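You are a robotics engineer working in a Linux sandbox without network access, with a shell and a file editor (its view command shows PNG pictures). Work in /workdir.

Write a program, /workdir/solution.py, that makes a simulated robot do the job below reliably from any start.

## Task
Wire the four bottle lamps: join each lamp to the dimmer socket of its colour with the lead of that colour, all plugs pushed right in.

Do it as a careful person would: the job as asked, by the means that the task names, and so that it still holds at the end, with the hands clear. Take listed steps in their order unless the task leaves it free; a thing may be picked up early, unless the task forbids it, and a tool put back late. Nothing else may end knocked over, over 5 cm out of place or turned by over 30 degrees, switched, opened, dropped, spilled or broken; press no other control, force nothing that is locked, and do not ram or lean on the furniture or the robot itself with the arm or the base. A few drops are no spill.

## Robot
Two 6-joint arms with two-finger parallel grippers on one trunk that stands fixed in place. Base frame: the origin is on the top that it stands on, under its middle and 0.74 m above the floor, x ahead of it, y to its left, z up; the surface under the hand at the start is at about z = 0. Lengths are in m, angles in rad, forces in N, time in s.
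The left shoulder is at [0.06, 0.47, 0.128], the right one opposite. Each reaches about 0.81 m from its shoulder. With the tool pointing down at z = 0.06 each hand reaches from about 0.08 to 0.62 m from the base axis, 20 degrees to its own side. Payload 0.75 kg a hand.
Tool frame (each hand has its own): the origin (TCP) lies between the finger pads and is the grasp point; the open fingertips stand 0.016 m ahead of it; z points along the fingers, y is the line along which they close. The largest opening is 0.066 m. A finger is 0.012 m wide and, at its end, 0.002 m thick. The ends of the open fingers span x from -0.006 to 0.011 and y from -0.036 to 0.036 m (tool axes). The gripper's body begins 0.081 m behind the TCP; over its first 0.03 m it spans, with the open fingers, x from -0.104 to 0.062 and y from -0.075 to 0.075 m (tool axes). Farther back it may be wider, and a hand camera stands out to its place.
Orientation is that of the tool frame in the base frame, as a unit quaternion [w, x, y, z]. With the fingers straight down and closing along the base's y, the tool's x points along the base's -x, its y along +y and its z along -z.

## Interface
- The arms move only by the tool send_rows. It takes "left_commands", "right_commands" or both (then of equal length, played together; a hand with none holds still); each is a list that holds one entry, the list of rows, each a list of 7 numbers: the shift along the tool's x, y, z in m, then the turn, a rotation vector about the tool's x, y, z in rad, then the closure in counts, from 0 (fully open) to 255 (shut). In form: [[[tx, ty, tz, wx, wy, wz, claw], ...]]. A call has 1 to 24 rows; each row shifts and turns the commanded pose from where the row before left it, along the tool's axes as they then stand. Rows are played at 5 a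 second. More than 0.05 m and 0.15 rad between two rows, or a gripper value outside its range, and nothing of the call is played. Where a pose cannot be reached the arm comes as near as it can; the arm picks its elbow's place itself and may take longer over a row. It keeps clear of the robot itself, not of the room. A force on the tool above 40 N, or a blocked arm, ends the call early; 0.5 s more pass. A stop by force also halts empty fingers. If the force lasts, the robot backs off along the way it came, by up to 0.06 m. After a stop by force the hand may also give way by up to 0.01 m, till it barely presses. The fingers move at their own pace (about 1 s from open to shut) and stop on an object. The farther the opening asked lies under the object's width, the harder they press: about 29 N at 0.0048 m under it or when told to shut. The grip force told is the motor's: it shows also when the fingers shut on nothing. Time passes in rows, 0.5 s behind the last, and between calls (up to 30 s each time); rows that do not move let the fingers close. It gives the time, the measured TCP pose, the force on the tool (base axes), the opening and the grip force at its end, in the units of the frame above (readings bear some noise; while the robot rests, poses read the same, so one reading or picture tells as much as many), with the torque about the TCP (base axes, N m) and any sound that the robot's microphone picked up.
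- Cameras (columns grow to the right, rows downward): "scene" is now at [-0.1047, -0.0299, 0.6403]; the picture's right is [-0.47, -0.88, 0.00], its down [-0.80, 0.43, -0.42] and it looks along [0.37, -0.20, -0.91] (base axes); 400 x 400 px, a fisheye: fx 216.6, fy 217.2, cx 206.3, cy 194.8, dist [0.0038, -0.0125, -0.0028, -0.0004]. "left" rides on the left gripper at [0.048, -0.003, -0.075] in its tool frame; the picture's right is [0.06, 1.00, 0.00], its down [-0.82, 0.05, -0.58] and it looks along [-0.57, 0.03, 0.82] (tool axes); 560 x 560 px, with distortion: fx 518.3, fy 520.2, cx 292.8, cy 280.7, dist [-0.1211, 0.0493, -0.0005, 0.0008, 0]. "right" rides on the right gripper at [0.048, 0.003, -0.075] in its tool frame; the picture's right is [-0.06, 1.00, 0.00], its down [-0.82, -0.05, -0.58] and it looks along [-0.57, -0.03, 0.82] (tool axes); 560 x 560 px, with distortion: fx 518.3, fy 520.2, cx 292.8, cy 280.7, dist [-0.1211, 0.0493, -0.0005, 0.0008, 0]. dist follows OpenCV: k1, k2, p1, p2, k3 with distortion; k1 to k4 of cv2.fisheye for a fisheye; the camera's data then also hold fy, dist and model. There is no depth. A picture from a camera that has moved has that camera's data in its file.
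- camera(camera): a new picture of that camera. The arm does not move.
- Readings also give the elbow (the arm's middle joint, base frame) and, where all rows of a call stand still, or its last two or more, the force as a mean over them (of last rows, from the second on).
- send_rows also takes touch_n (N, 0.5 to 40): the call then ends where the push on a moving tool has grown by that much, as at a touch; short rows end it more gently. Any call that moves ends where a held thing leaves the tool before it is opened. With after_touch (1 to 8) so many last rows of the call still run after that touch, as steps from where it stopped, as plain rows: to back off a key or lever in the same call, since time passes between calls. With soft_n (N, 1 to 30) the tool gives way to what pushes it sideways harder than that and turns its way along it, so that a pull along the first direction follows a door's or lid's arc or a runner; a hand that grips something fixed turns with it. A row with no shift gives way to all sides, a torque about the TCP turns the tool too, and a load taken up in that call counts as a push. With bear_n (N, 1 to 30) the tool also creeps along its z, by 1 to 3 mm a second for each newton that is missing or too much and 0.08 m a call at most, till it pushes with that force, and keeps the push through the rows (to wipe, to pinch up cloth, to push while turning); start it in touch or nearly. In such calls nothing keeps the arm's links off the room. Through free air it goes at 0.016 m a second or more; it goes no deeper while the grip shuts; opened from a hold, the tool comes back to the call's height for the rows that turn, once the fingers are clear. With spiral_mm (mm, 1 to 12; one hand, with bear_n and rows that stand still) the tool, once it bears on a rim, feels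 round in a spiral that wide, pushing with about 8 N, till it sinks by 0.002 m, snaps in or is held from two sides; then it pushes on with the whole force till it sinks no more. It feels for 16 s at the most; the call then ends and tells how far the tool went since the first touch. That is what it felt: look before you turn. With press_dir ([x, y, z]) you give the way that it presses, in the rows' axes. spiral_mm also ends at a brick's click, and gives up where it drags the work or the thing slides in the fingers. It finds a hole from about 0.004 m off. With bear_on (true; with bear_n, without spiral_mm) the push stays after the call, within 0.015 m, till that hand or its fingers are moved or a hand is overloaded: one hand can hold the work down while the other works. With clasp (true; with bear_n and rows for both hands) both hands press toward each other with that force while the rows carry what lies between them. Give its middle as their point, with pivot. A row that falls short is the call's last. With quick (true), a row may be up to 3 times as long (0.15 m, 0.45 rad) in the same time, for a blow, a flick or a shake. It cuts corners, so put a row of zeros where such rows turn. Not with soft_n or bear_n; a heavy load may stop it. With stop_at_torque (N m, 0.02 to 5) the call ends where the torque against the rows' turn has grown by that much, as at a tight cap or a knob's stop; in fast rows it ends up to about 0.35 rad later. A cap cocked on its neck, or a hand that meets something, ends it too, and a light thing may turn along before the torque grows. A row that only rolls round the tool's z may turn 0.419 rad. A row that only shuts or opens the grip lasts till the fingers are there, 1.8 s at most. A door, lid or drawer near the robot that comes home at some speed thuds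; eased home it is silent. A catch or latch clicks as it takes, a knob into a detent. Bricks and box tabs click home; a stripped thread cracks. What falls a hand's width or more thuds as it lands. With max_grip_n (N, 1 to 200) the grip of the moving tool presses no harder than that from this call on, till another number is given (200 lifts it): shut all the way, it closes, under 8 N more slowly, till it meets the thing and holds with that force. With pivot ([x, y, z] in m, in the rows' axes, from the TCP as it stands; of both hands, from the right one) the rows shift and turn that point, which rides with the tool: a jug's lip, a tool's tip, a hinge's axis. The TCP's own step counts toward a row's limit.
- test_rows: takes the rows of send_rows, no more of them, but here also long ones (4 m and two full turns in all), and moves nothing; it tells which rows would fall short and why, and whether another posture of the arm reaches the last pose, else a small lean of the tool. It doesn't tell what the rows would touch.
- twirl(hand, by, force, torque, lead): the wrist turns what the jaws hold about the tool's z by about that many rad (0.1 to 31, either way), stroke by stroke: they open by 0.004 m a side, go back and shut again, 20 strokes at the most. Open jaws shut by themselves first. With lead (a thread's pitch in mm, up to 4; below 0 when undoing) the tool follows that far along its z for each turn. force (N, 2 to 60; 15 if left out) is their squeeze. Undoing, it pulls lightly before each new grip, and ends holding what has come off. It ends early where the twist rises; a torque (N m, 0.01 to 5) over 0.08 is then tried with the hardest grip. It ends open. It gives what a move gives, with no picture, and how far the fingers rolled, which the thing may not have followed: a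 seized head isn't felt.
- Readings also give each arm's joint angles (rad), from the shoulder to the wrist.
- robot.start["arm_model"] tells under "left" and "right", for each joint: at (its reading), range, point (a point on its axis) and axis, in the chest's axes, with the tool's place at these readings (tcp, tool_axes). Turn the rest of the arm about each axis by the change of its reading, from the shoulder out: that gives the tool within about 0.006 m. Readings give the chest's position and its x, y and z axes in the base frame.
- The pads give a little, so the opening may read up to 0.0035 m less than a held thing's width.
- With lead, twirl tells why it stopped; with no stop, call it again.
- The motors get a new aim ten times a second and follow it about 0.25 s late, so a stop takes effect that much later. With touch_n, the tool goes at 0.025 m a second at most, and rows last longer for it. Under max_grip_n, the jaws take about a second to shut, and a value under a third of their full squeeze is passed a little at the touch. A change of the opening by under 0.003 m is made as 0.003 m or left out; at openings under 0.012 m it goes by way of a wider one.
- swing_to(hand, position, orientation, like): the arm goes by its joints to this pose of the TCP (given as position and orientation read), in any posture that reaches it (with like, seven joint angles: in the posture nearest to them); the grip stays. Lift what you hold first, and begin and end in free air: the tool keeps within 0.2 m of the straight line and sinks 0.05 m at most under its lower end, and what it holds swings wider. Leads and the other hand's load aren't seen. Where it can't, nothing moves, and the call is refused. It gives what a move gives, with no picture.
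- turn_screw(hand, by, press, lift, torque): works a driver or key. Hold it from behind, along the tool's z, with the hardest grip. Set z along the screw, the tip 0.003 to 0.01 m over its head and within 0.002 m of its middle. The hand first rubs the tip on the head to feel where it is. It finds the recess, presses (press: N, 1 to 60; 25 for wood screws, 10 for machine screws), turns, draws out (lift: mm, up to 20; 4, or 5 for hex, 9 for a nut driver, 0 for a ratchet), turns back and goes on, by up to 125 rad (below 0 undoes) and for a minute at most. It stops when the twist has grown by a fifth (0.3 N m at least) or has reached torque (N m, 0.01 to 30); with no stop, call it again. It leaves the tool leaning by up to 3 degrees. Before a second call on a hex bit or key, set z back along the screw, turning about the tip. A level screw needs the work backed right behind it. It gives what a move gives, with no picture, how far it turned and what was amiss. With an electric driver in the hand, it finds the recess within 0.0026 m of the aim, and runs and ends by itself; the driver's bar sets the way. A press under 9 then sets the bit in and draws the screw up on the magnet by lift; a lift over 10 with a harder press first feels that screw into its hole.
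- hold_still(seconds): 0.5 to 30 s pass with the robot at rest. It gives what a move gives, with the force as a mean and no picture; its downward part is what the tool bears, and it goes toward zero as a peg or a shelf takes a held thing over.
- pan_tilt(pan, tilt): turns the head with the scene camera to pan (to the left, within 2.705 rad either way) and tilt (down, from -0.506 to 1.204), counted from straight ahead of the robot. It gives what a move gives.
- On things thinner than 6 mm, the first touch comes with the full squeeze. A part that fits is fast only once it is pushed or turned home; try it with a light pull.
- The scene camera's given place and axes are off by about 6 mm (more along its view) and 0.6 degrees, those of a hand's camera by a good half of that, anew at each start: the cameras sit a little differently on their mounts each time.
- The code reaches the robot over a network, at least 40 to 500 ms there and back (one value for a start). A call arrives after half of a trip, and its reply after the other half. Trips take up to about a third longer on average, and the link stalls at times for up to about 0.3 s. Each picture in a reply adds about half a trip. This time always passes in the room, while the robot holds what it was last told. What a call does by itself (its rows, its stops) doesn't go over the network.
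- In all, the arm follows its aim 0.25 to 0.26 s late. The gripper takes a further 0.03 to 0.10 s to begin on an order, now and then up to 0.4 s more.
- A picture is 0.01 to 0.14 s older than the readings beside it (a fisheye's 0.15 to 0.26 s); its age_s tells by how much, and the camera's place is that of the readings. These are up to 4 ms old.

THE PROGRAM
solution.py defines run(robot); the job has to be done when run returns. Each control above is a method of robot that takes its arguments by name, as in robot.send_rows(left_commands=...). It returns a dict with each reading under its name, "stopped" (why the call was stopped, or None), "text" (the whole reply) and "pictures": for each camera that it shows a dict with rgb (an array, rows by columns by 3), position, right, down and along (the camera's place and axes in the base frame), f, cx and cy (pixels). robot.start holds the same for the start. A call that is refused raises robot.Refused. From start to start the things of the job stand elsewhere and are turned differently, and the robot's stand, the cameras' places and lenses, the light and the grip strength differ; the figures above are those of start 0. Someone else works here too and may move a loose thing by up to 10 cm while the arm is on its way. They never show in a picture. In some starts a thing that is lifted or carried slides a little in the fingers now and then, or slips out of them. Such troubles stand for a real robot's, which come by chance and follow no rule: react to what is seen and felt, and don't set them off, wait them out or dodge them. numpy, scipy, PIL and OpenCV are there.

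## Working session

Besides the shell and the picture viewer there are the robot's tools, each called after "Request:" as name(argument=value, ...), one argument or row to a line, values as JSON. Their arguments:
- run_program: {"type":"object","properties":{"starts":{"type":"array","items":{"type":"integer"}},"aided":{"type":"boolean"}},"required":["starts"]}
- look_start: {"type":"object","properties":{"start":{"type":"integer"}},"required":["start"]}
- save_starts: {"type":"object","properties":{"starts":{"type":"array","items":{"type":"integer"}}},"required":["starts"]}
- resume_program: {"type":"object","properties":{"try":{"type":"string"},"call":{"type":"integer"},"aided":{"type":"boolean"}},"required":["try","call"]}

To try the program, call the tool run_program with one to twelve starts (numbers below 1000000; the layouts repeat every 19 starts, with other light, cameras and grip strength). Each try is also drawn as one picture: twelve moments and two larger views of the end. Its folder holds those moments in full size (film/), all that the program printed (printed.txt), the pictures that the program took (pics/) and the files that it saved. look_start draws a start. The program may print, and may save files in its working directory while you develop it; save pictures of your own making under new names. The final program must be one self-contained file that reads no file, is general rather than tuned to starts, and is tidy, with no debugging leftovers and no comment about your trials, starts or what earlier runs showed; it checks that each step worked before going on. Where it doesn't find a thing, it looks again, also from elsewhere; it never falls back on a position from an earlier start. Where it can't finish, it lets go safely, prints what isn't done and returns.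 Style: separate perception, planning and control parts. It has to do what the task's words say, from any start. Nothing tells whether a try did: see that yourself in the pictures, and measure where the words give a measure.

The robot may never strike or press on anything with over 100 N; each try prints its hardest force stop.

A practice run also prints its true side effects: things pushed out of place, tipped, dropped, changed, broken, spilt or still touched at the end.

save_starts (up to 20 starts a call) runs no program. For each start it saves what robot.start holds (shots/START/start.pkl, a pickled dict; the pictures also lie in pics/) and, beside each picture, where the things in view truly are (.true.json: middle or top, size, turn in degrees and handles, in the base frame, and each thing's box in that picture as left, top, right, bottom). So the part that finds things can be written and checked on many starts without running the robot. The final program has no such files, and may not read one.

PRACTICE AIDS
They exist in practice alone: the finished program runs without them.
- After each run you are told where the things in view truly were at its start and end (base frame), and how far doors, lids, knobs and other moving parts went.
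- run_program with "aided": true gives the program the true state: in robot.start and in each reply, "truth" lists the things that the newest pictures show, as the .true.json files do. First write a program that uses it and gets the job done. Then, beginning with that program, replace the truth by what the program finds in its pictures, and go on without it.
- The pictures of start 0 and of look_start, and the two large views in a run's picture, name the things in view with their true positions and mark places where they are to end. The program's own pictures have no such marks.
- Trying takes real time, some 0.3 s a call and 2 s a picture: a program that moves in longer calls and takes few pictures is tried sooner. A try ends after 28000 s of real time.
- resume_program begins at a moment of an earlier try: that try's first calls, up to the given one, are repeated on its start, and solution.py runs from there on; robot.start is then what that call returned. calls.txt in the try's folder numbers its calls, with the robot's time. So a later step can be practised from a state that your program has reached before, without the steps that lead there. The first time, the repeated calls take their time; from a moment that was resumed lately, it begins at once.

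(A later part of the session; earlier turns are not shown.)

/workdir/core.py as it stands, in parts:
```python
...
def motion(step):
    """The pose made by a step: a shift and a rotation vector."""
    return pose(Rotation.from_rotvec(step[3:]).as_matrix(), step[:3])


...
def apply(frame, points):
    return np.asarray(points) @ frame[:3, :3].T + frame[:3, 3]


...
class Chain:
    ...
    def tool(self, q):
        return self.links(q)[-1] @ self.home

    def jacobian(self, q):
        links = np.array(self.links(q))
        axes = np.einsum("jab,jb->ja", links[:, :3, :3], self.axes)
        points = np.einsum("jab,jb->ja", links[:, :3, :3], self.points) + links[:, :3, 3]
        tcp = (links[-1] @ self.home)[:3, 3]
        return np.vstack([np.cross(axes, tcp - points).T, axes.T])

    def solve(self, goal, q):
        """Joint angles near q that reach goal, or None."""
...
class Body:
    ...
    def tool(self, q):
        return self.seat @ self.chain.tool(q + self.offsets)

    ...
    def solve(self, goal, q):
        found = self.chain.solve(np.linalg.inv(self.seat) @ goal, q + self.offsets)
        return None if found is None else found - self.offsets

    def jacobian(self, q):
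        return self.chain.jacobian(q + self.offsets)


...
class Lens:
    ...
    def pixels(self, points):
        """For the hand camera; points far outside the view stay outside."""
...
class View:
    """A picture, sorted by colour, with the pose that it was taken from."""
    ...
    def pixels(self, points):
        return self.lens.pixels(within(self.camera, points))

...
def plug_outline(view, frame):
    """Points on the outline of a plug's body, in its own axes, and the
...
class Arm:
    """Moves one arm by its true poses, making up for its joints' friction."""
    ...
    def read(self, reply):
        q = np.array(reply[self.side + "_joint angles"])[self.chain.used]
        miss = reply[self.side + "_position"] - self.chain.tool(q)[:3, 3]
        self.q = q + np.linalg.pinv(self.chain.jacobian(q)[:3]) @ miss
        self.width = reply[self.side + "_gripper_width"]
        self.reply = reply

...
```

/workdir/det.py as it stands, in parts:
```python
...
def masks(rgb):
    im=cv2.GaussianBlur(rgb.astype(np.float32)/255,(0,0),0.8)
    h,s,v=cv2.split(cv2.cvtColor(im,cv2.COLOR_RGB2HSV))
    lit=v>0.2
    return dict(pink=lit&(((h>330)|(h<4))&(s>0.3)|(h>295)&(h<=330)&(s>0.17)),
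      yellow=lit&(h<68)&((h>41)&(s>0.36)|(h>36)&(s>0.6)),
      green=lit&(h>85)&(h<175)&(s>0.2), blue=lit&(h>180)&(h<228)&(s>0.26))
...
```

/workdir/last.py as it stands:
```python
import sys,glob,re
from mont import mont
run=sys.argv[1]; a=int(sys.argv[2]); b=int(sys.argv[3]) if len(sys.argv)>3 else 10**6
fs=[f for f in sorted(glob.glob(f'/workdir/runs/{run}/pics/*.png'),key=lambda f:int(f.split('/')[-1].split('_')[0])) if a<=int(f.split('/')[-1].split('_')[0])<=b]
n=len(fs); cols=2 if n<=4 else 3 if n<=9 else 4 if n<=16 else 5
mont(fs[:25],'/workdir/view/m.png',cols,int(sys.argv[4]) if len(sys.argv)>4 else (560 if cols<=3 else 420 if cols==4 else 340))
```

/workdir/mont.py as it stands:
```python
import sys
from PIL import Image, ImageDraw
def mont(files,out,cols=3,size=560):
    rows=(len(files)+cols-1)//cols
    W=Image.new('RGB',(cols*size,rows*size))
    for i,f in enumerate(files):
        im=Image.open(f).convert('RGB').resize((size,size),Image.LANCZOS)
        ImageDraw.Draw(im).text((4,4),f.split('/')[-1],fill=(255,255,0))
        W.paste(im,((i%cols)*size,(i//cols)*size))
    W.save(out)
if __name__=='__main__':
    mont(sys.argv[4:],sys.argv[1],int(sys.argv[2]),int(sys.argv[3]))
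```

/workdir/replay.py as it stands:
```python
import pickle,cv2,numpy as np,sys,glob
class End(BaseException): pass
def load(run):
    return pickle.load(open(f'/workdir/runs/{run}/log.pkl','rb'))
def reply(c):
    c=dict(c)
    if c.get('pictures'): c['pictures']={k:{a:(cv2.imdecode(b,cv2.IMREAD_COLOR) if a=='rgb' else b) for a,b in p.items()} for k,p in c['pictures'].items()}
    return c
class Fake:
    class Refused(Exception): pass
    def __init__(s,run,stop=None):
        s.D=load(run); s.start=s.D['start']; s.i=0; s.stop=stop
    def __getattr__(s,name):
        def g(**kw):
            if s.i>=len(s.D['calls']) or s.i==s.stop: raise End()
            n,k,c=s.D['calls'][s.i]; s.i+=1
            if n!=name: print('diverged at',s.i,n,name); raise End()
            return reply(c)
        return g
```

Request:
run_program(
  starts=[0],
  aided=true,
)

```text
start 0: the program crashed; ended at 70 s after 66 calls; force stops 1, the hardest at 40 N; side effects: bl yellow lead b is still touched; picture: runs/007_start0/film.png
truly, at the start (base frame, m): pink lead middle [0.188, -0.016, 0.003]; yellow lead middle [0.223, -0.23, 0.004]; yellow plug middle [0.322, -0.27, 0.006], turned -75.0 degrees; blue lead middle [0.189, -0.156, 0.003]; blue plug middle [0.278, -0.227, 0.006], turned -103.0 degrees; green lead middle [0.262, -0.385, 0.003]; green plug middle [0.362, -0.331, 0.006], turned -87.0 degrees; green plug middle [0.367, -0.426, 0.006], turned -87.0 degrees; sorter base middle [0.315, 0.39, 0.051], turned -90.0 degrees; coin sorter leaflet middle [0.584, 0.39, 0.133], turned -90.0 degrees; green coin tube middle [0.208, 0.498, 0.035], turned 90.0 degrees; purple coin tube middle [0.208, 0.444, 0.035], turned 90.0 degrees; pink coin tube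 middle [0.208, 0.39, 0.035], turned 90.0 degrees; tube holder middle [0.208, 0.39, 0.007], turned -90.0 degrees; blue coin tube middle [0.208, 0.336, 0.035], turned 90.0 degrees; yellow coin tube middle [0.208, 0.282, 0.035], turned 90.0 degrees
truly, at the end (base frame, m): pink lead middle [0.188, -0.016, 0.003]; yellow lead middle [0.271, -0.16, 0.009]; yellow plug middle [0.407, -0.155, 0.031], turned -91.0 degrees; blue lead middle [0.189, -0.156, 0.003]; green lead middle [0.262, -0.385, 0.003]; sorter base middle [0.315, 0.39, 0.051], turned -90.0 degrees; coin sorter leaflet middle [0.584, 0.39, 0.133], turned -90.0 degrees; green coin tube middle [0.208, 0.498, 0.035], turned 90.0 degrees; purple coin tube middle [0.208, 0.444, 0.035], turned 90.0 degrees; pink coin tube middle [0.208, 0.39, 0.035], turned 90.0 degrees; tube holder middle [0.208, 0.39, 0.007], turned -90.0 degrees; blue coin tube middle [0.208, 0.336, 0.035], turned 90.0 degrees; yellow coin tube middle [0.208, 0.282, 0.035], turned 90.0 degrees; bottle-top hopper middle [0.235, 0.175, 0.028], turned 90.0 degrees
  7.  ]
 settle [ 0.33 -0.05  0.56] [  5.11 -12.    -0.85  -1.12  -5.05   8.77]
 settle [ 0.23 -0.72  0.44] [  3.81 -13.7   -0.28  -1.12  -3.81  -0.46]
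inhand [ 1.61 -1.1  -0.56] [-0.   -1.09  6.7 ] 0.35 0.0108
gap 0.006 [-0.33 -1.34 -1.32]
 settle [-0.8   2.52  0.33] [  4.43 -13.6   -0.23   6.03  -9.6   -0.67]
 settle [ 0.17 -2.15  0.79] [  5.08 -15.16   1.47   3.05  -0.39   3.22]
 settle [0.49 0.45 0.08] [  2.11 -16.65   2.05   4.68  -7.49   0.12]
inhand [ 1.57  0.34 -0.53] [ 0.   -2.47 14.37] 0.34 0.0108
gap 0.002 [0.88 0.2  0.14]
 settle [ 0.04  0.12 -2.16] [ 1.51 -8.25 -3.81  5.31 -4.68 -5.21]
 settle [-0.    0.49 -0.43] [ 1.59 -6.63 -5.57  7.41 -5.22 -6.37]
 settle [-0.39 -0.5   0.69] [ 1.59 -9.51 -4.19  9.8  -4.15 -3.53]
inhand [1.22 0.3  0.05] [ 0.   -4.41 14.16] 0.31 0.0108
push 0 [-0.96  0.51 -0.22] [-2.33  3.38 -9.56  2.03 -4.94  0.23] [-4.3, -8.2, 0.5] 
push -3 [1.87 0.85 0.14] [ -3.26   4.52 -11.34   0.23  -7.77   0.57] [-5.6, -7.1, 1.4] 
push -6 [3.78 0.79 0.06] [ -5.92   5.67 -13.98   1.7   -9.5   -0.15] [-9.7, -8.7, 1.5] 
push -9 [ 4.75  0.95 -0.22] [ -9.42   7.78 -16.24  -4.39 -11.23  -1.94] [-16.1, -12.9, 5.4] 
push -12 [6.46 1.08 0.01] [-12.45   9.94 -19.28  -3.17 -12.54  -4.79] [-17.2, -11.9, 5.6] 
push -15 [ 9.53  0.99 -0.19] [-10.55  10.06 -17.21 -12.02 -12.07   3.29] [-13.9, -10.3, 3.9] 
push -18 [11.33  1.   -0.07] [-12.75  12.6  -21.14 -10.37 -11.45   2.3 ] [-20.0, -14.2, 7.2] 
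push -21 [11.6   1.08 -0.58] [-18.02  14.39 -23.43 -18.13 -17.04   1.25] [-28.2, -18.8, 9.9] 
push -24 [11.67  1.09 -1.04] [-23.51  17.6  -29.24 -20.21 -19.58  -0.87] [-30.7, -19.7, 10.0] 
Traceback (most recent call last):
  File "solution.py", line 824, in run
    fn(spy)
    ~~^^^^^
  File "solution.py", line 916, in run
    arm.follow([arm.body.solve(goal, arm.q)], learn=False)
    ~~~~~~~~~~^^^^^^^^^^^^^^^^^^^^^^^^^^^^^^^^^^^^^^^^^^^^
  File "solution.py", line 771, in follow
    self.play(aims)
    ~~~~~~~~~^^^^^^
  File "solution.py", line 761, in play
    raise Setback("the arm was stopped: %s" % (self.reply["stopped"] or "out of reach"))
<run_path>.Setback: the arm was stopped: stopped in row 1 (right hand): the force on the tool passed its limit at 40 N (the readings are from after the stop); the commanded pose is now the measured one
```

```bash
cd /workdir && head -50 runs/007_start0/printed.txt; python3 last.py 007_start0 23; python3 - <<'EOF'
import replay
D=replay.load('007_start0')
for n,k,c in D['calls'][-9:]: print(c['text'][:900].replace('\n',' | ')); print()
EOF
```

```text
tips [149.   199.   482.75 180.5 ] 0.08804179044625471
tips [148.5  198.   482.75 180.5 ] 0.13743141662649805
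0.14949958467080648 48
[-0.   -0.34  0.48  0.4  -0.82 -4.05] [-4.26  0.5  -3.58] [ 0.03 -0.11 -0.08] [ 0.   -0.   -0.49] [ 0.15  0.07 -0.  ]
[ 322.52 -269.59    6.  ] 15.04566837894284
relook [-0.02  0.16  0.01] -0.3275643783323359 0.8676470588235294
hover [  0.65   0.1  -18.56]
relook [-0.32  0.13  0.06] -0.0023249627933541604 0.8529411764705882
down [-0.88  0.13 -2.55]
 settle [ 0.65 -0.55 -0.63] [ 5.14 -3.61 -3.86 14.27 -2.41 -6.63] [0.8, -0.9, 6.0]
 settle [ 0.68 -0.55 -0.53] [ 2.69 -0.69 -3.58  4.7  -1.42  7.55] [-10.3, -7.6, 7.8]
 settle [-0.52  0.04 -0.53] [ 5.18  1.01 -3.58  0.3   0.68  9.73] [-9.0, -2.2, 7.0]
 settle [-0.52  0.04 -0.53] [ 5.18  1.01 -3.58  0.3   0.68  9.73] [-9.0, -2.2, 7.0]
grip 0.0108 29.2 [-1.98  2.04 -0.43]
held0 [ 3.69  2.45 11.8 ] [-0.76  0.01  0.64]
inhand [ 0.74 -2.47 -0.15] [ 0.    0.48 -0.02] 0.59 0.0108
gap 0.04 [1.04 2.38 1.88]
 settle [-0.15  1.28  0.96] [  3.2   -4.6  -13.26  10.55  -3.61  -6.51]
 settle [ 0.47 -0.36  0.41] [  2.34  -5.12 -13.34   9.41  -2.66  -5.48]
 settle [-0.17  0.8  -0.14] [  1.87  -6.05 -13.34   8.01  -8.6   -2.44]
inhand [-0.5  -1.83  1.54] [ 0.   -5.58  2.51] 0.28 0.0108
gap 0.02 [-1.21 -2.23 -2.23]
 settle [-0.3  -1.25  0.68] [ 4.81 -5.96 -6.64  8.02  2.1   3.01]
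 settle [1.02 1.92 0.09] [ 1.62 -5.83 -8.01  6.2  -8.79 -3.76]
 settle [-0.26 -1.22 -0.61] [ 1.89 -5.83 -5.45  4.16 -6.35 -1.54]
inhand [ 1.45 -1.41 -0.41] [-0.   -1.56  5.17] 0.4 0.0108
gap 0.012 [-0.43 -0.43  0.73]
 settle [-0.86  0.47  0.67] [  6.57 -10.03  -1.62  -1.12  -2.5    7.  ]
 settle [ 0.33 -0.05  0.56] [  5.11 -12.    -0.85  -1.12  -5.05   8.77]
 settle [ 0.23 -0.72  0.44] [  3.81 -13.7   -0.28  -1.12  -3.81  -0.46]
inhand [ 1.61 -1.1  -0.56] [-0.   -1.09  6.7 ] 0.35 0.0108
gap 0.006 [-0.33 -1.34 -1.32]
 settle [-0.8   2.52  0.33] [  4.43 -13.6   -0.23   6.03  -9.6   -0.67]
 settle [ 0.17 -2.15  0.79] [  5.08 -15.16   1.47   3.05  -0.39   3.22]
 settle [0.49 0.45 0.08] [  2.11 -16.65   2.05   4.68  -7.49   0.12]
inhand [ 1.57  0.34 -0.53] [ 0.   -2.47 14.37] 0.34 0.0108
gap 0.002 [0.88 0.2  0.14]
 settle [ 0.04  0.12 -2.16] [ 1.51 -8.25 -3.81  5.31 -4.68 -5.21]
 settle [-0.    0.49 -0.43] [ 1.59 -6.63 -5.57  7.41 -5.22 -6.37]
 settle [-0.39 -0.5   0.69] [ 1.59 -9.51 -4.19  9.8  -4.15 -3.53]
inhand [1.22 0.3  0.05] [ 0.   -4.41 14.16] 0.31 0.0108
push 0 [-0.96  0.51 -0.22] [-2.33  3.38 -9.56  2.03 -4.94  0.23] [-4.3, -8.2, 0.5] 
push -3 [1.87 0.85 0.14] [ -3.26   4.52 -11.34   0.23  -7.77   0.57] [-5.6, -7.1, 1.4] 
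push -6 [3.78 0.79 0.06] [ -5.92   5.67 -13.98   1.7   -9.5   -0.15] [-9.7, -8.7, 1.5] 
push -9 [ 4.75  0.95 -0.22] [ -9.42   7.78 -16.24  -4.39 -11.23  -1.94] [-16.1, -12.9, 5.4] 
push -12 [6.46 1.08 0.01] [-12.45   9.94 -19.28  -3.17 -12.54  -4.79] [-17.2, -11.9, 5.6] 
push -15 [ 9.53  0.99 -0.19] [-10.55  10.06 -17.21 -12.02 -12.07   3.29] [-13.9, -10.3, 3.9] 
push -18 [11.33  1.   -0.07] [-12.75  12.6  -21.14 -10.37 -11.45   2.3 ] [-20.0, -14.2, 7.2] 
push -21 [11.6   1.08 -0.58] [-18.02  14.39 -23.43 -18.13 -17.04   1.25] [-28.2, -18.8, 9.9] 
push -24 [11.67  1.09 -1.04] [-23.51  17.6  -29.24 -20.21 -19.58  -0.87] [-30.7, -19.7, 10.0] 
time_s: 63.0 | left_position: [0.3955, 0.4698, 0.2036] | left_orientation: [-0.004, 0.0, 1.0, 0.001] | left_force: [0.4, -0.2, 0.4] | left_torque: [0.01, -0.02, 0.01] | left_gripper_width: 0.066 | left_grasp_force: 0.1 | left_joint angles: [0.002, -0.07, 0.0, 1.735, -0.002, 1.487, 0.002] | left_elbow: [0.0989, 0.4698, 0.4311] | right_position: [0.3954, -0.1553, 0.0445] | right_orientation: [0.35, 0.034, 0.936, 0.003] | right_force: [-5.6, -7.1, 1.4] | right_torque: [-0.07, -0.01, -0.18] | right_gripper_width: 0.0108 | right_grasp_force: 29.4 | right_joint angles: [1.0, 0.326, 0.0, 1.963, -1.019, 0.719, 1.826] | right_elbow: [0.1431, -0.341, 0.3931] | right joints allow a turn about the tool's z of: [1.222, -4.887] | chest position: [0.0001, 0.0, 0.128] | chest axes: [[1.0, 0.0, 0.0], [0.0, 1.0, 0.0], [0.0, 0.0, 1.0]] | head pan, tilt: [-0.496, 1.14]

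time_s: 63.8 | left_position: [0.3955, 0.4698, 0.2036] | left_orientation: [-0.004, 0.0, 1.0, 0.001] | left_force: [0.0, -0.9, 0.5] | left_torque: [-0.01, 0.01, -0.02] | left_gripper_width: 0.066 | left_grasp_force: 0.0 | left_joint angles: [0.002, -0.07, 0.0, 1.735, -0.002, 1.487, 0.002] | left_elbow: [0.0989, 0.4698, 0.4311] | right_position: [0.3973, -0.1554, 0.0444] | right_orientation: [0.35, 0.033, 0.936, 0.003] | right_force: [-9.7, -8.7, 1.5] | right_torque: [-0.2, -0.07, -0.13] | right_gripper_width: 0.0108 | right_grasp_force: 29.0 | right_joint angles: [0.997, 0.33, 0.0, 1.958, -1.019, 0.717, 1.819] | right_elbow: [0.1431, -0.341, 0.3931] | right joints allow a turn about the tool's z of: [1.222, -4.887] | chest position: [0.0001, 0.0, 0.128] | chest axes: [[1.0, 0.0, 0.0], [0.0, 1.0, 0.0], [0.0, 0.0, 1.0]] | head pan, tilt: [-0.496, 1.14]

time_s: 64.6 | left_position: [0.3955, 0.4698, 0.2036] | left_orientation: [-0.004, 0.0, 1.0, 0.001] | left_force: [-0.5, -0.2, 0.0] | left_torque: [-0.01, -0.01, -0.04] | left_gripper_width: 0.066 | left_grasp_force: 0.0 | left_joint angles: [0.002, -0.07, 0.0, 1.735, -0.002, 1.487, 0.002] | left_elbow: [0.0989, 0.4698, 0.4311] | right_position: [0.3983, -0.1552, 0.0442] | right_orientation: [0.348, 0.035, 0.937, 0.003] | right_force: [-16.1, -12.9, 5.4] | right_torque: [-0.14, -0.06, -0.04] | right_gripper_width: 0.0108 | right_grasp_force: 28.7 | right_joint angles: [0.993, 0.332, 0.0, 1.955, -1.011, 0.717, 1.813] | right_elbow: [0.144, -0.3411, 0.3921] | right joints allow a turn about the tool's z of: [1.222, -4.887] | chest position: [0.0001, 0.0, 0.128] | chest axes: [[1.0, 0.0, 0.0001], [0.0, 1.0, 0.0], [-0.0001, 0.0, 1.0]] | head pan, tilt: [-0.496, 1.14]

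time_s: 65.5 | left_position: [0.3955, 0.4698, 0.2036] | left_orientation: [-0.004, 0.0, 1.0, 0.001] | left_force: [0.3, 1.0, -0.4] | left_torque: [0.02, -0.01, 0.02] | left_gripper_width: 0.066 | left_grasp_force: 0.0 | left_joint angles: [0.002, -0.07, 0.0, 1.735, -0.002, 1.487, 0.002] | left_elbow: [0.0989, 0.4698, 0.4311] | right_position: [0.4, -0.1551, 0.0444] | right_orientation: [0.348, 0.034, 0.937, 0.003] | right_force: [-17.2, -11.9, 5.6] | right_torque: [-0.24, -0.07, -0.22] | right_gripper_width: 0.0108 | right_grasp_force: 28.6 | right_joint angles: [0.988, 0.333, 0.0, 1.95, -1.011, 0.716, 1.808] | right_elbow: [0.1449, -0.3411, 0.392] | right joints allow a turn about the tool's z of: [1.222, -4.887] | chest position: [0.0001, 0.0, 0.128] | chest axes: [[1.0, 0.0, 0.0001], [0.0, 1.0, 0.0], [-0.0001, 0.0, 1.0]] | head pan, tilt: [-0.496, 1.14]

time_s: 66.3 | left_position: [0.3955, 0.4698, 0.2036] | left_orientation: [-0.004, 0.0, 1.0, 0.001] | left_force: [-0.7, -0.2, -0.3] | left_torque: [-0.02, -0.02, 0.01] | left_gripper_width: 0.066 | left_grasp_force: 0.1 | left_joint angles: [0.002, -0.07, 0.0, 1.735, -0.002, 1.487, 0.002] | left_elbow: [0.0989, 0.4698, 0.4311] | right_position: [0.4031, -0.1552, 0.0443] | right_orientation: [0.346, 0.035, 0.937, 0.003] | right_force: [-13.9, -10.3, 3.9] | right_torque: [-0.19, 0.07, -0.25] | right_gripper_width: 0.0108 | right_grasp_force: 29.2 | right_joint angles: [0.981, 0.339, 0.0, 1.941, -1.0, 0.712, 1.792] | right_elbow: [0.147, -0.341, 0.391] | right joints allow a turn about the tool's z of: [1.222, -4.712] | chest position: [0.0001, 0.0, 0.128] | chest axes: [[1.0, 0.0, 0.0], [0.0, 1.0, 0.0], [0.0, 0.0, 1.0]] | head pan, tilt: [-0.496, 1.14]

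time_s: 67.1 | left_position: [0.3955, 0.4698, 0.2036] | left_orientation: [-0.004, 0.0, 1.0, 0.001] | left_force: [0.2, 0.1, -0.4] | left_torque: [0.01, 0.0, -0.02] | left_gripper_width: 0.066 | left_grasp_force: 0.0 | left_joint angles: [0.002, -0.07, 0.0, 1.735, -0.002, 1.487, 0.002] | left_elbow: [0.0989, 0.4698, 0.4311] | right_position: [0.4049, -0.1552, 0.0444] | right_orientation: [0.347, 0.037, 0.937, 0.004] | right_force: [-20.0, -14.2, 7.2] | right_torque: [-0.16, 0.03, -0.06] | right_gripper_width: 0.0108 | right_grasp_force: 28.7 | right_joint angles: [0.976, 0.34, 0.0, 1.937, -1.0, 0.709, 1.791] | right_elbow: [0.147, -0.341, 0.391] | right joints allow a turn about the tool's z of: [1.222, -4.712] | chest position: [0.0001, 0.0, 0.128] | chest axes: [[1.0, 0.0, 0.0001], [0.0, 1.0, 0.0], [-0.0001, 0.0, 1.0]] | head pan, tilt: [-0.496, 1.14] | heard: snap

time_s: 68.0 | left_position: [0.3955, 0.4698, 0.2036] | left_orientation: [-0.004, 0.0, 1.0, 0.001] | left_force: [0.5, 0.0, 0.4] | left_torque: [0.02, 0.02, 0.03] | left_gripper_width: 0.066 | left_grasp_force: 0.0 | left_joint angles: [0.002, -0.07, 0.0, 1.735, -0.002, 1.487, 0.002] | left_elbow: [0.0989, 0.4698, 0.4311] | right_position: [0.4052, -0.1551, 0.044] | right_orientation: [0.344, 0.035, 0.938, 0.002] | right_force: [-28.2, -18.8, 9.9] | right_torque: [0.01, 0.14, 0.1] | right_gripper_width: 0.0108 | right_grasp_force: 28.8 | right_joint angles: [0.976, 0.342, 0.0, 1.932, -0.99, 0.712, 1.778] | right_elbow: [0.148, -0.34, 0.3911] | right joints allow a turn about the tool's z of: [1.222, -4.712] | chest position: [0.0001, 0.0, 0.128] | chest axes: [[1.0, 0.0, 0.0001], [0.0, 1.0, -0.0001], [-0.0001, 0.0001, 1.0]] | head pan, tilt: [-0.496, 1.14]

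time_s: 68.8 | left_position: [0.3955, 0.4698, 0.2036] | left_orientation: [-0.004, 0.0, 1.0, 0.001] | left_force: [-0.7, -0.5, -0.2] | left_torque: [-0.01, 0.03, 0.03] | left_gripper_width: 0.066 | left_grasp_force: 0.1 | left_joint angles: [0.002, -0.07, 0.0, 1.735, -0.002, 1.487, 0.002] | left_elbow: [0.0989, 0.4698, 0.4311] | right_position: [0.4053, -0.1551, 0.0436] | right_orientation: [0.343, 0.035, 0.939, 0.001] | right_force: [-30.7, -19.7, 10.0] | right_torque: [-0.13, 0.1, -0.06] | right_gripper_width: 0.0108 | right_grasp_force: 29.1 | right_joint angles: [0.974, 0.344, 0.0, 1.93, -0.986, 0.712, 1.772] | right_elbow: [0.148, -0.3399, 0.3901] | right joints allow a turn about the tool's z of: [1.222, -4.712] | chest position: [0.0001, 0.0, 0.128] | chest axes: [[1.0, 0.0, 0.0001], [0.0, 1.0, -0.0001], [-0.0001, 0.0001, 1.0]] | head pan, tilt: [-0.496, 1.14]

time_s: 70.0 | left_position: [0.3955, 0.4698, 0.2036] | left_orientation: [-0.004, 0.0, 1.0, 0.001] | left_force: [0.5, 0.1, -0.1] | left_torque: [0.02, 0.01, 0.0] | left_gripper_width: 0.066 | left_grasp_force: 0.1 | left_joint angles: [0.002, -0.07, 0.0, 1.735, -0.002, 1.487, 0.002] | left_elbow: [0.0989, 0.4698, 0.4311] | right_position: [0.4062, -0.155, 0.0431] | right_orientation: [0.343, 0.033, 0.939, -0.001] | right_force: [0.6, -0.1, -0.6] | right_torque: [0.17, 0.09, 0.08] | right_gripper_width: 0.0108 | right_grasp_force: 28.7 | right_joint angles: [0.972, 0.347, 0.0, 1.927, -0.983, 0.716, 1.765] | right_elbow: [0.1492, -0.339, 0.3901] | right joints allow a turn about the tool's z of: [1.222, -4.712] | chest position: [0.0001, 0.0, 0.128] | chest axes: [[1.0, 0.0001, 0.0], [-0.0001, 1.0, 0.0], [0.0, 0.0, 1.0]] | head pan, tilt: [-0.496, 1.14] | stops so far: 1, the hardest at 40 N | stopped in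 row 1 (right hand): the f
```

View /workdir/view/m.png

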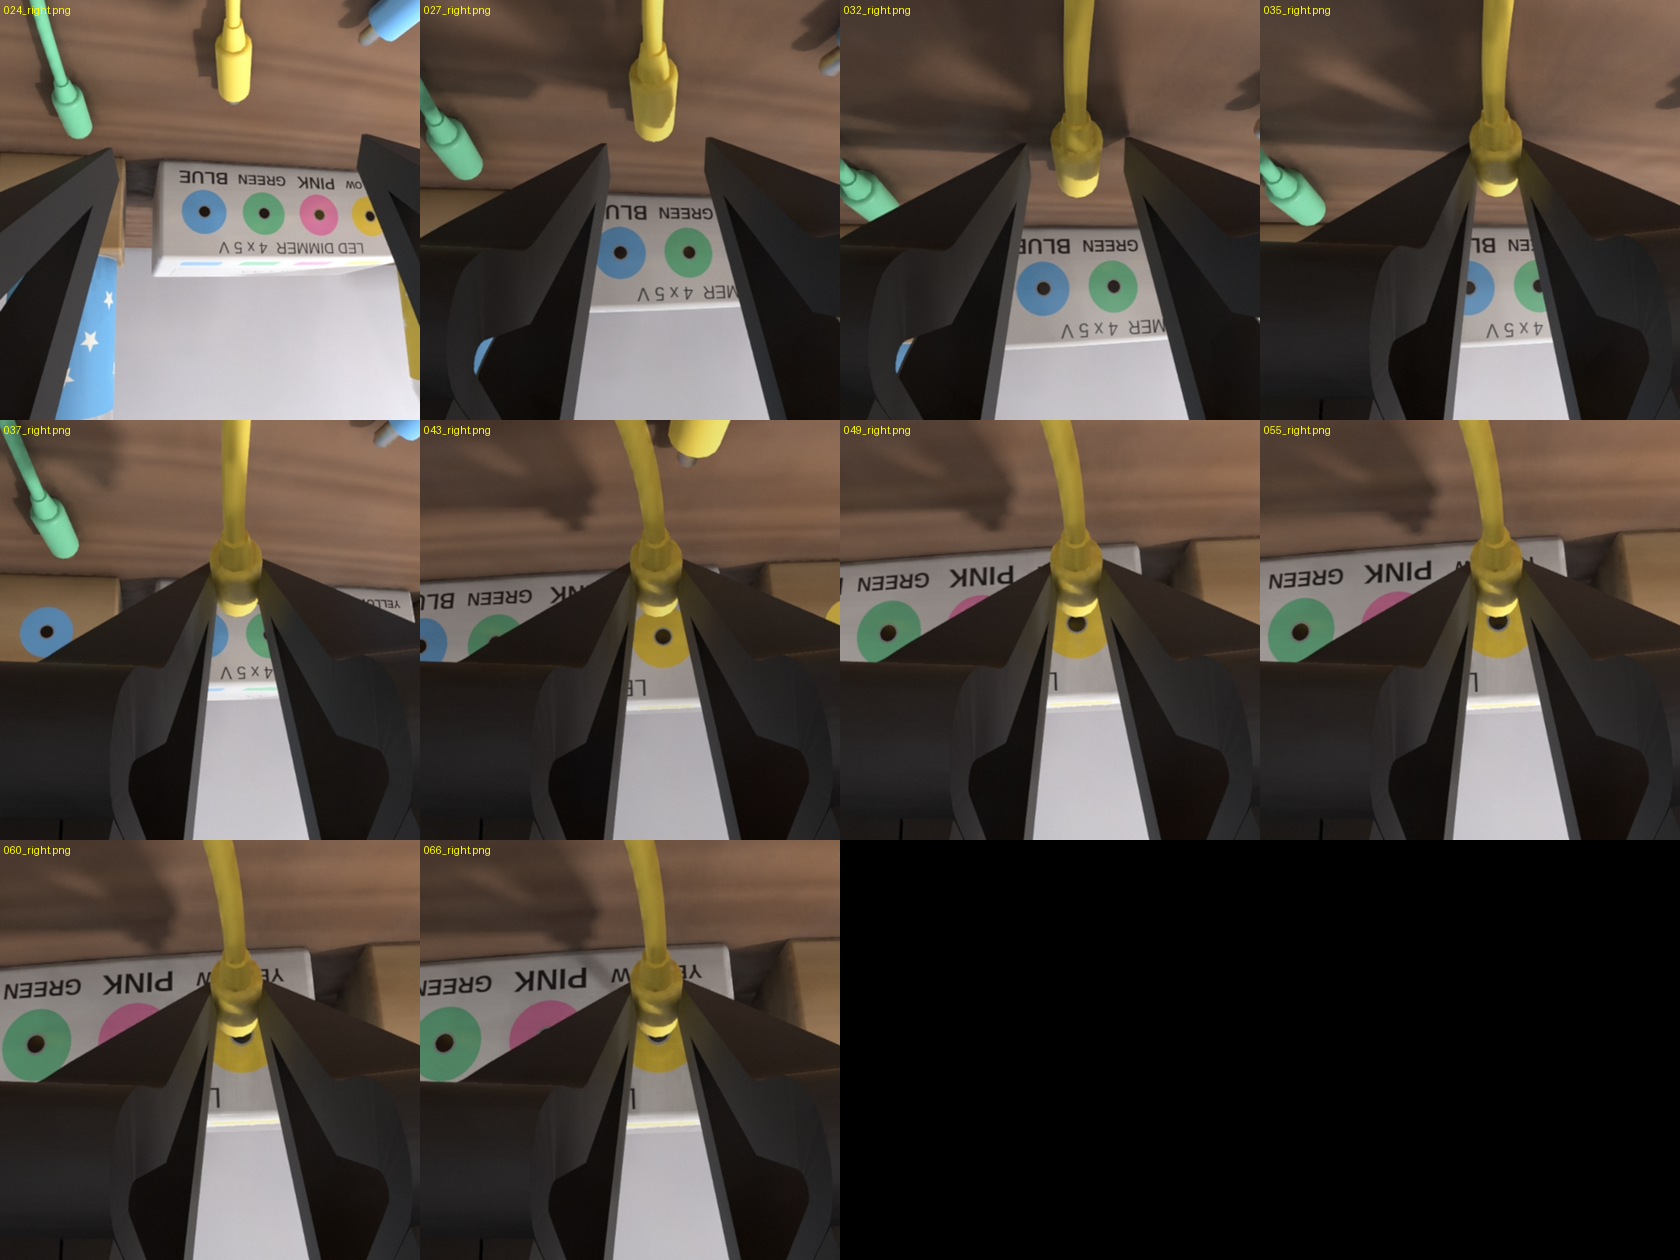

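```bash
cd /workdir && cat > t_kp.py <<'EOF'
import replay,sys
from core import *
np.set_printoptions(precision=2,suppress=True,linewidth=200)
def series(run):
    D=replay.load(run)
    class R: start=D['start']
    arm=Arm(R,'right'); C=arm.chain.tool(arm.q); aim=arm.q.copy(); out=[]
    for i,(n,k,c) in enumerate(D['calls']):
        if n!='send_rows': continue
        q0=arm.q.copy(); arm.read(c)
        for r in k['right_commands'][0]:
            C=C@motion(np.array(r[:6])); aim=arm.chain.solve(C,aim)
        if c['stopped']: aim=arm.q.copy(); C=arm.chain.tool(aim); continue
        tau=-arm.chain.jacobian(arm.q).T@np.r_[c['right_force'],c['right_torque']]
        out.append((i+1,(aim-arm.q)*1000,tau,(arm.q-q0)*1000,arm.q.copy()))
    return out
if __name__=='__main__':
    S=series(sys.argv[1])
    for s in S[-42:]: print(s[0],'off',s[1].round(1),'tau',s[2],'dq',s[3].round(1))
    A=np.array([s[1] for s in S[-30:]]);T=np.array([s[2] for s in S[-30:]])
    for j in range(6):
        p=np.polyfit(A[:,j],T[:,j],1); print(j,'kp',p[0]*1000,'zero at',-p[1]/p[0],'res',np.std(np.polyval(p,A[:,j])-T[:,j]))
EOF
python3 t_kp.py 007_start0
```

```text
9 off [ -2.2  -7.4   4.5  -4.1 -11.9  11.6] tau [-0.82  0.79  2.31  0.31  1.   -0.  ] dq [  -12.1  -271.9  1094.6  -743.5 -1063.9   218. ]
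11 off [ -1.   -2.  -10.2   8.6   1.6   1.7] tau [ 1.23 -0.65 -3.19 -0.42 -2.32  0.02] dq [  11.3  397.5 -675.   153.7  818.7  347. ]
13 off [ 5.6 -6.5  4.  -5.1 -9.1 14.7] tau [-0.52 -0.25  1.97  0.21  0.81  0.08] dq [ -351.   -959.3  1363.   -194.1 -1230.3  -347. ]
15 off [ 4.9  6.1 -8.   7.6 -3.7  5.7] tau [ 1.27 -0.3  -2.5  -0.24 -1.27  0.07] dq [ 208.1  292.7 -284.6    5.8  697.8  414. ]
17 off [ -0.8  20.3   4.2   3.7 -11.   -2.5] tau [-0.36  1.01  1.43 -0.01  0.25  0.06] dq [ -821.2  -695.2   558.    720.2  -691.1 -1397. ]
19 off [ 9.1  5.  -8.3  2.8  0.2  1.6] tau [ 0.67 -0.04 -2.14 -0.41 -0.84 -0.05] dq [  649.3   438.5  -225.9 -1093.8   155.   1247. ]
21 off [ 4.9 10.2 -9.5 -7.4 -2.8 19.5] tau [ 0.28  0.15 -2.21 -0.41 -0.53 -0.04] dq [ -72.   162.4  -22.9 -335.1  -85.4  309. ]
23 off [8.9 6.  6.5 1.7 2.4 8.2] tau [-0.02  1.21  1.58  0.22 -0.09 -0.05] dq [   2.3   69.6   10.9 -192.2    8.9  218. ]
24 off [ 8.1  8.9  3.6 11.3 -6.4 -3.6] tau [ 0.41  1.78  1.35  0.13 -0.58 -0.05] dq [  3.7   5.4   6.1 -35.   -0.5  38. ]
25 off [ -0.3  11.8 -11.1   7.7  -5.4   4.6] tau [-0.26  1.18 -2.99 -0.39 -0.14  0.07] dq [ -0.4  -0.   -3.2  19.1  -1.8 -26. ]
26 off [ 2.2 13.5 -2.3 -2.7  4.7 12.7] tau [-1.11  1.34 -1.28 -0.25  0.26 -0.05] dq [-4.9  1.2 -1.  -5.2 -1.1 12. ]
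28 off [ 5.  11.2 -1.7 -6.  -2.7 15.7] tau [ 0.38  0.94 -0.99 -0.13 -0.38  0.04] dq [-2.8  2.3 -0.6  3.3  7.4 -3. ]
30 off [  2.9 -17.5 -11.6  16.3  -1.6 -14.6] tau [ 0.41 -1.67 -1.66 -0.22  0.04  0.06] dq [  46.9 -169.6  -17.3  437.1   53.3 -435. ]
32 off [  5.2   8.7 -16.8   8.1  -0.6  -0.6] tau [ 1.3  -0.11 -3.01 -0.53 -1.47  0.08] dq [ 154.5  437.8 -520.9  231.7  289.7   66. ]
33 off [  6.2   7.9 -20.8   7.5   0.4  -3.5] tau [ 1.16  0.45 -2.44 -0.53 -1.4  -0.03] dq [  1.3   2.   -1.3 -13.6  -0.1  23. ]
34 off [  5.3 -17.6 -20.8  12.4   1.3  -8.5] tau [ 0.12 -2.22 -2.19 -0.6   0.03  0.03] dq [  1.9  -0.3  -3.8   6.6   0.1 -10. ]
35 off [ -1.1 -18.5 -11.9   5.   -4.6   0.6] tau [ 0.28 -1.51 -1.74 -0.52 -0.07 -0.02] dq [-0.4  0.4 -1.5  0.3  6.9 -2. ]
37 off [ -1.5   6.5 -13.7   5.  -13.6  -2.2] tau [ 0.56 -0.23 -2.66 -0.62 -1.35  0.01] dq [-48.9  22.7 -44.7  -0.2 -27.6 -47. ]
38 off [ 1.8 -5.6  0.9  5.8 -1.9  6. ] tau [-1.11  0.47  2.02  0.4   0.85  0.  ] dq [ -3.8  -0.2   7.6   2.2 -12.7   1. ]
39 off [  4.6   6.7 -15.5   3.2  -4.8  -0.8] tau [ 0.99 -0.74 -3.14 -0.73 -1.2  -0.02] dq [ 6.6  0.2  0.9 -0.4 22.6  9. ]
40 off [ -1.1  -5.5 -13.    1.2 -10.3  -4.5] tau [ 0.51 -0.81 -2.17 -0.63 -0.9  -0.08] dq [ -3.5  -0.2  -3.9   0.2 -13.3  -9. ]
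42 off [  1.1   4.7 -10.4   2.2  -7.2   2.2] tau [ 0.37 -0.37 -2.67 -0.57 -1.24  0.04] dq [-20.8  12.4 -16.7   4.8  -9.1 -24. ]
43 off [  9.6 -22.5   5.9  -4.1   1.5  10. ] tau [-0.85 -0.43  2.34  0.46  1.51 -0.01] dq [-0.3  0.3  1.2 -4.7  2.5  5. ]
44 off [  8.1 -24.5   6.7  -1.2  -1.   11.8] tau [-0.4  -0.47  0.95  0.21  0.84  0.04] dq [ 3.9 -0.3  0.6 -0.2  3.2 -0. ]
45 off [  0.8 -26.2   7.2   0.8  -7.8   2.5] tau [-0.88 -0.64  1.96  0.35  1.14 -0.01] dq [-0.2 -0.3  0.2 -2.  -3.8 11. ]
47 off [ -0.3   0.8  -8.8  10.3  -3.9 -11.6] tau [ 0.83 -0.38 -2.92 -0.63 -1.37  0.  ] dq [-14.1   4.1 -11.4  -4.6  -8.7 -16. ]
48 off [ 1.4 -1.1 -7.7  9.  -5.6 -3.7] tau [ 0.81 -0.09 -2.44 -0.49 -1.22 -0.01] dq [ -2.7   3.8  -2.    9.8  13.6 -16. ]
49 off [  8.1 -27.7   9.    0.   -4.4   6.2] tau [-0.74 -0.52  1.87  0.45  1.01  0.07] dq [  1.   -0.3  -0.7   1.7 -18.9   4. ]
50 off [  5.1 -29.1   9.5   1.7  -3.5   3.1] tau [-0.74 -0.92  1.8   0.26  1.43 -0.04] dq [ 3.6 -0.1  1.1 -4.6 16.3  7. ]
52 off [ 1.1  0.3 -9.5  0.9 -4.7  7. ] tau [ 1.16 -0.9  -3.04 -0.53 -1.48  0.03] dq [-14.   -0.6  -4.2   9.9 -17.9 -23. ]
53 off [  4.5   4.3 -11.3   2.3  -0.7  -2.2] tau [ 1.47 -0.26 -2.62 -0.54 -1.24 -0.04] dq [  4.5   0.5  -2.3 -14.2  10.9  25. ]
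54 off [ -1.4   5.9 -13.1  10.4  -9.2  -9.4] tau [ 0.58 -0.59 -3.16 -0.74 -1.42 -0.01] dq [ -2.6   2.4  -0.    5.3  -3.5 -14. ]
55 off [  1.8   3.  -11.7  12.8  -8.2  -6.5] tau [ 0.95 -0.43 -2.52 -0.48 -1.35  0.02] dq [-0.1  4.5 -3.1 -0.3 -1.6 -4. ]
57 off [-2.3  3.4 -9.6  2.  -4.9  0.2] tau [ 1.19 -0.42 -2.94 -0.51 -1.29  0.04] dq [-3.4 -0.6 -5.2 14.  -0.1 -9. ]
58 off [ -3.3   4.5 -11.3   0.2  -7.8   0.6] tau [ 0.8  -0.18 -2.78 -0.69 -1.45 -0.09] dq [-5.8  2.9 -5.  -2.8 -4.  -8. ]
59 off [ -5.9   5.7 -14.    1.7  -9.5  -0.2] tau [ 0.01 -0.51 -4.07 -0.99 -1.75  0.03] dq [-4.   3.  -4.3  0.  -1.  -7. ]
60 off [ -9.4   7.8 -16.2  -4.4 -11.2  -1.9] tau [-0.67  0.69 -5.32 -1.36 -2.43  0.06] dq [-3.1  2.  -4.7  7.7 -1.  -6. ]
61 off [-12.4   9.9 -19.3  -3.2 -12.5  -4.8] tau [-1.15  0.74 -5.25 -1.48 -2.41 -0.01] dq [-3.5  2.  -4.   0.5 -1.4 -5. ]
62 off [-10.6  10.1 -17.2 -12.  -12.1   3.3] tau [-0.59  0.2  -4.69 -1.38 -2.12 -0.07] dq [ -8.4   4.1  -9.2  10.7  -3.1 -16. ]
63 off [-12.7  12.6 -21.1 -10.4 -11.4   2.3] tau [-1.34  1.2  -5.96 -1.63 -2.71  0.06] dq [-4.2  1.7 -3.3  0.3 -3.2 -1. ]
64 off [-18.   14.4 -23.4 -18.1 -17.    1.2] tau [-2.49  1.79 -8.   -2.34 -3.31  0.07] dq [ -1.1   2.5  -5.1   9.8   3.1 -13. ]
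65 off [-23.5  17.6 -29.2 -20.2 -19.6  -0.9] tau [-2.81  1.55 -8.82 -2.61 -3.68  0.04] dq [-0.8  1.2 -1.6  4.3  0.1 -6. ]
0 kp 84.74100502621555 zero at -1.089647170450105 res 0.8584412658753103
1 kp 40.65309295605942 zero at 3.9469871005899106 res 0.6533949929940861
2 kp 250.64141941423657 zero at -0.6214030402708873 res 1.14215065570407
3 kp 53.06144717923428 zero at 13.583949585390025 res 0.5803717953722164
4 kp 178.2389359951178 zero at -0.9402686686123116 res 0.9500794307570628
5 kp 0.1856572892776762 zero at -44.60818736717374 res 0.04407553006563515
```

```bash
cd /workdir && cat > t_hand.py <<'EOF'
import replay,sys
from core import *
D=replay.load(sys.argv[1]); ims=[]; n=0
for l in D['log']:
    if l['tag']=='call' and l['name']=='camera': n=l['n']
    if l['tag']=='inhand':
        pic=replay.reply(D['calls'][n-1][2])['pictures']['right']; v=View(pic,l['camera'])
        pts,nr=plug_outline(v,l['frame']); u=v.pixels(apply(l['frame'],pts)); c=u.mean(0).astype(int)
        S=4;h=70; im=cv2.resize(pic['rgb'][c[1]-h:c[1]+h,c[0]-h:c[0]+h],None,fx=S,fy=S,interpolation=cv2.INTER_CUBIC)
        m=cv2.resize(v.masks[l['colour']][c[1]-h:c[1]+h,c[0]-h:c[0]+h].astype(np.uint8),None,fx=S,fy=S,interpolation=cv2.INTER_NEAREST)
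        cv2.drawContours(im,cv2.findContours(m,cv2.RETR_LIST,cv2.CHAIN_APPROX_NONE)[0],-1,(255,255,255),1)
        for p in u: cv2.circle(im,tuple(((p-c+h+0.5)*S).astype(int)),2,(255,0,0),-1)
        ims.append(im)
ims=ims[int(sys.argv[2]):int(sys.argv[3])]
while len(ims)%3: ims.append(ims[0]*0)
cv2.imwrite('view/m.png',np.vstack([np.hstack(ims[i:i+3]) for i in range(0,len(ims),3)])[...,::-1])
EOF
python3 t_hand.py 007_start0 0 3
```

```text
(no output)
```

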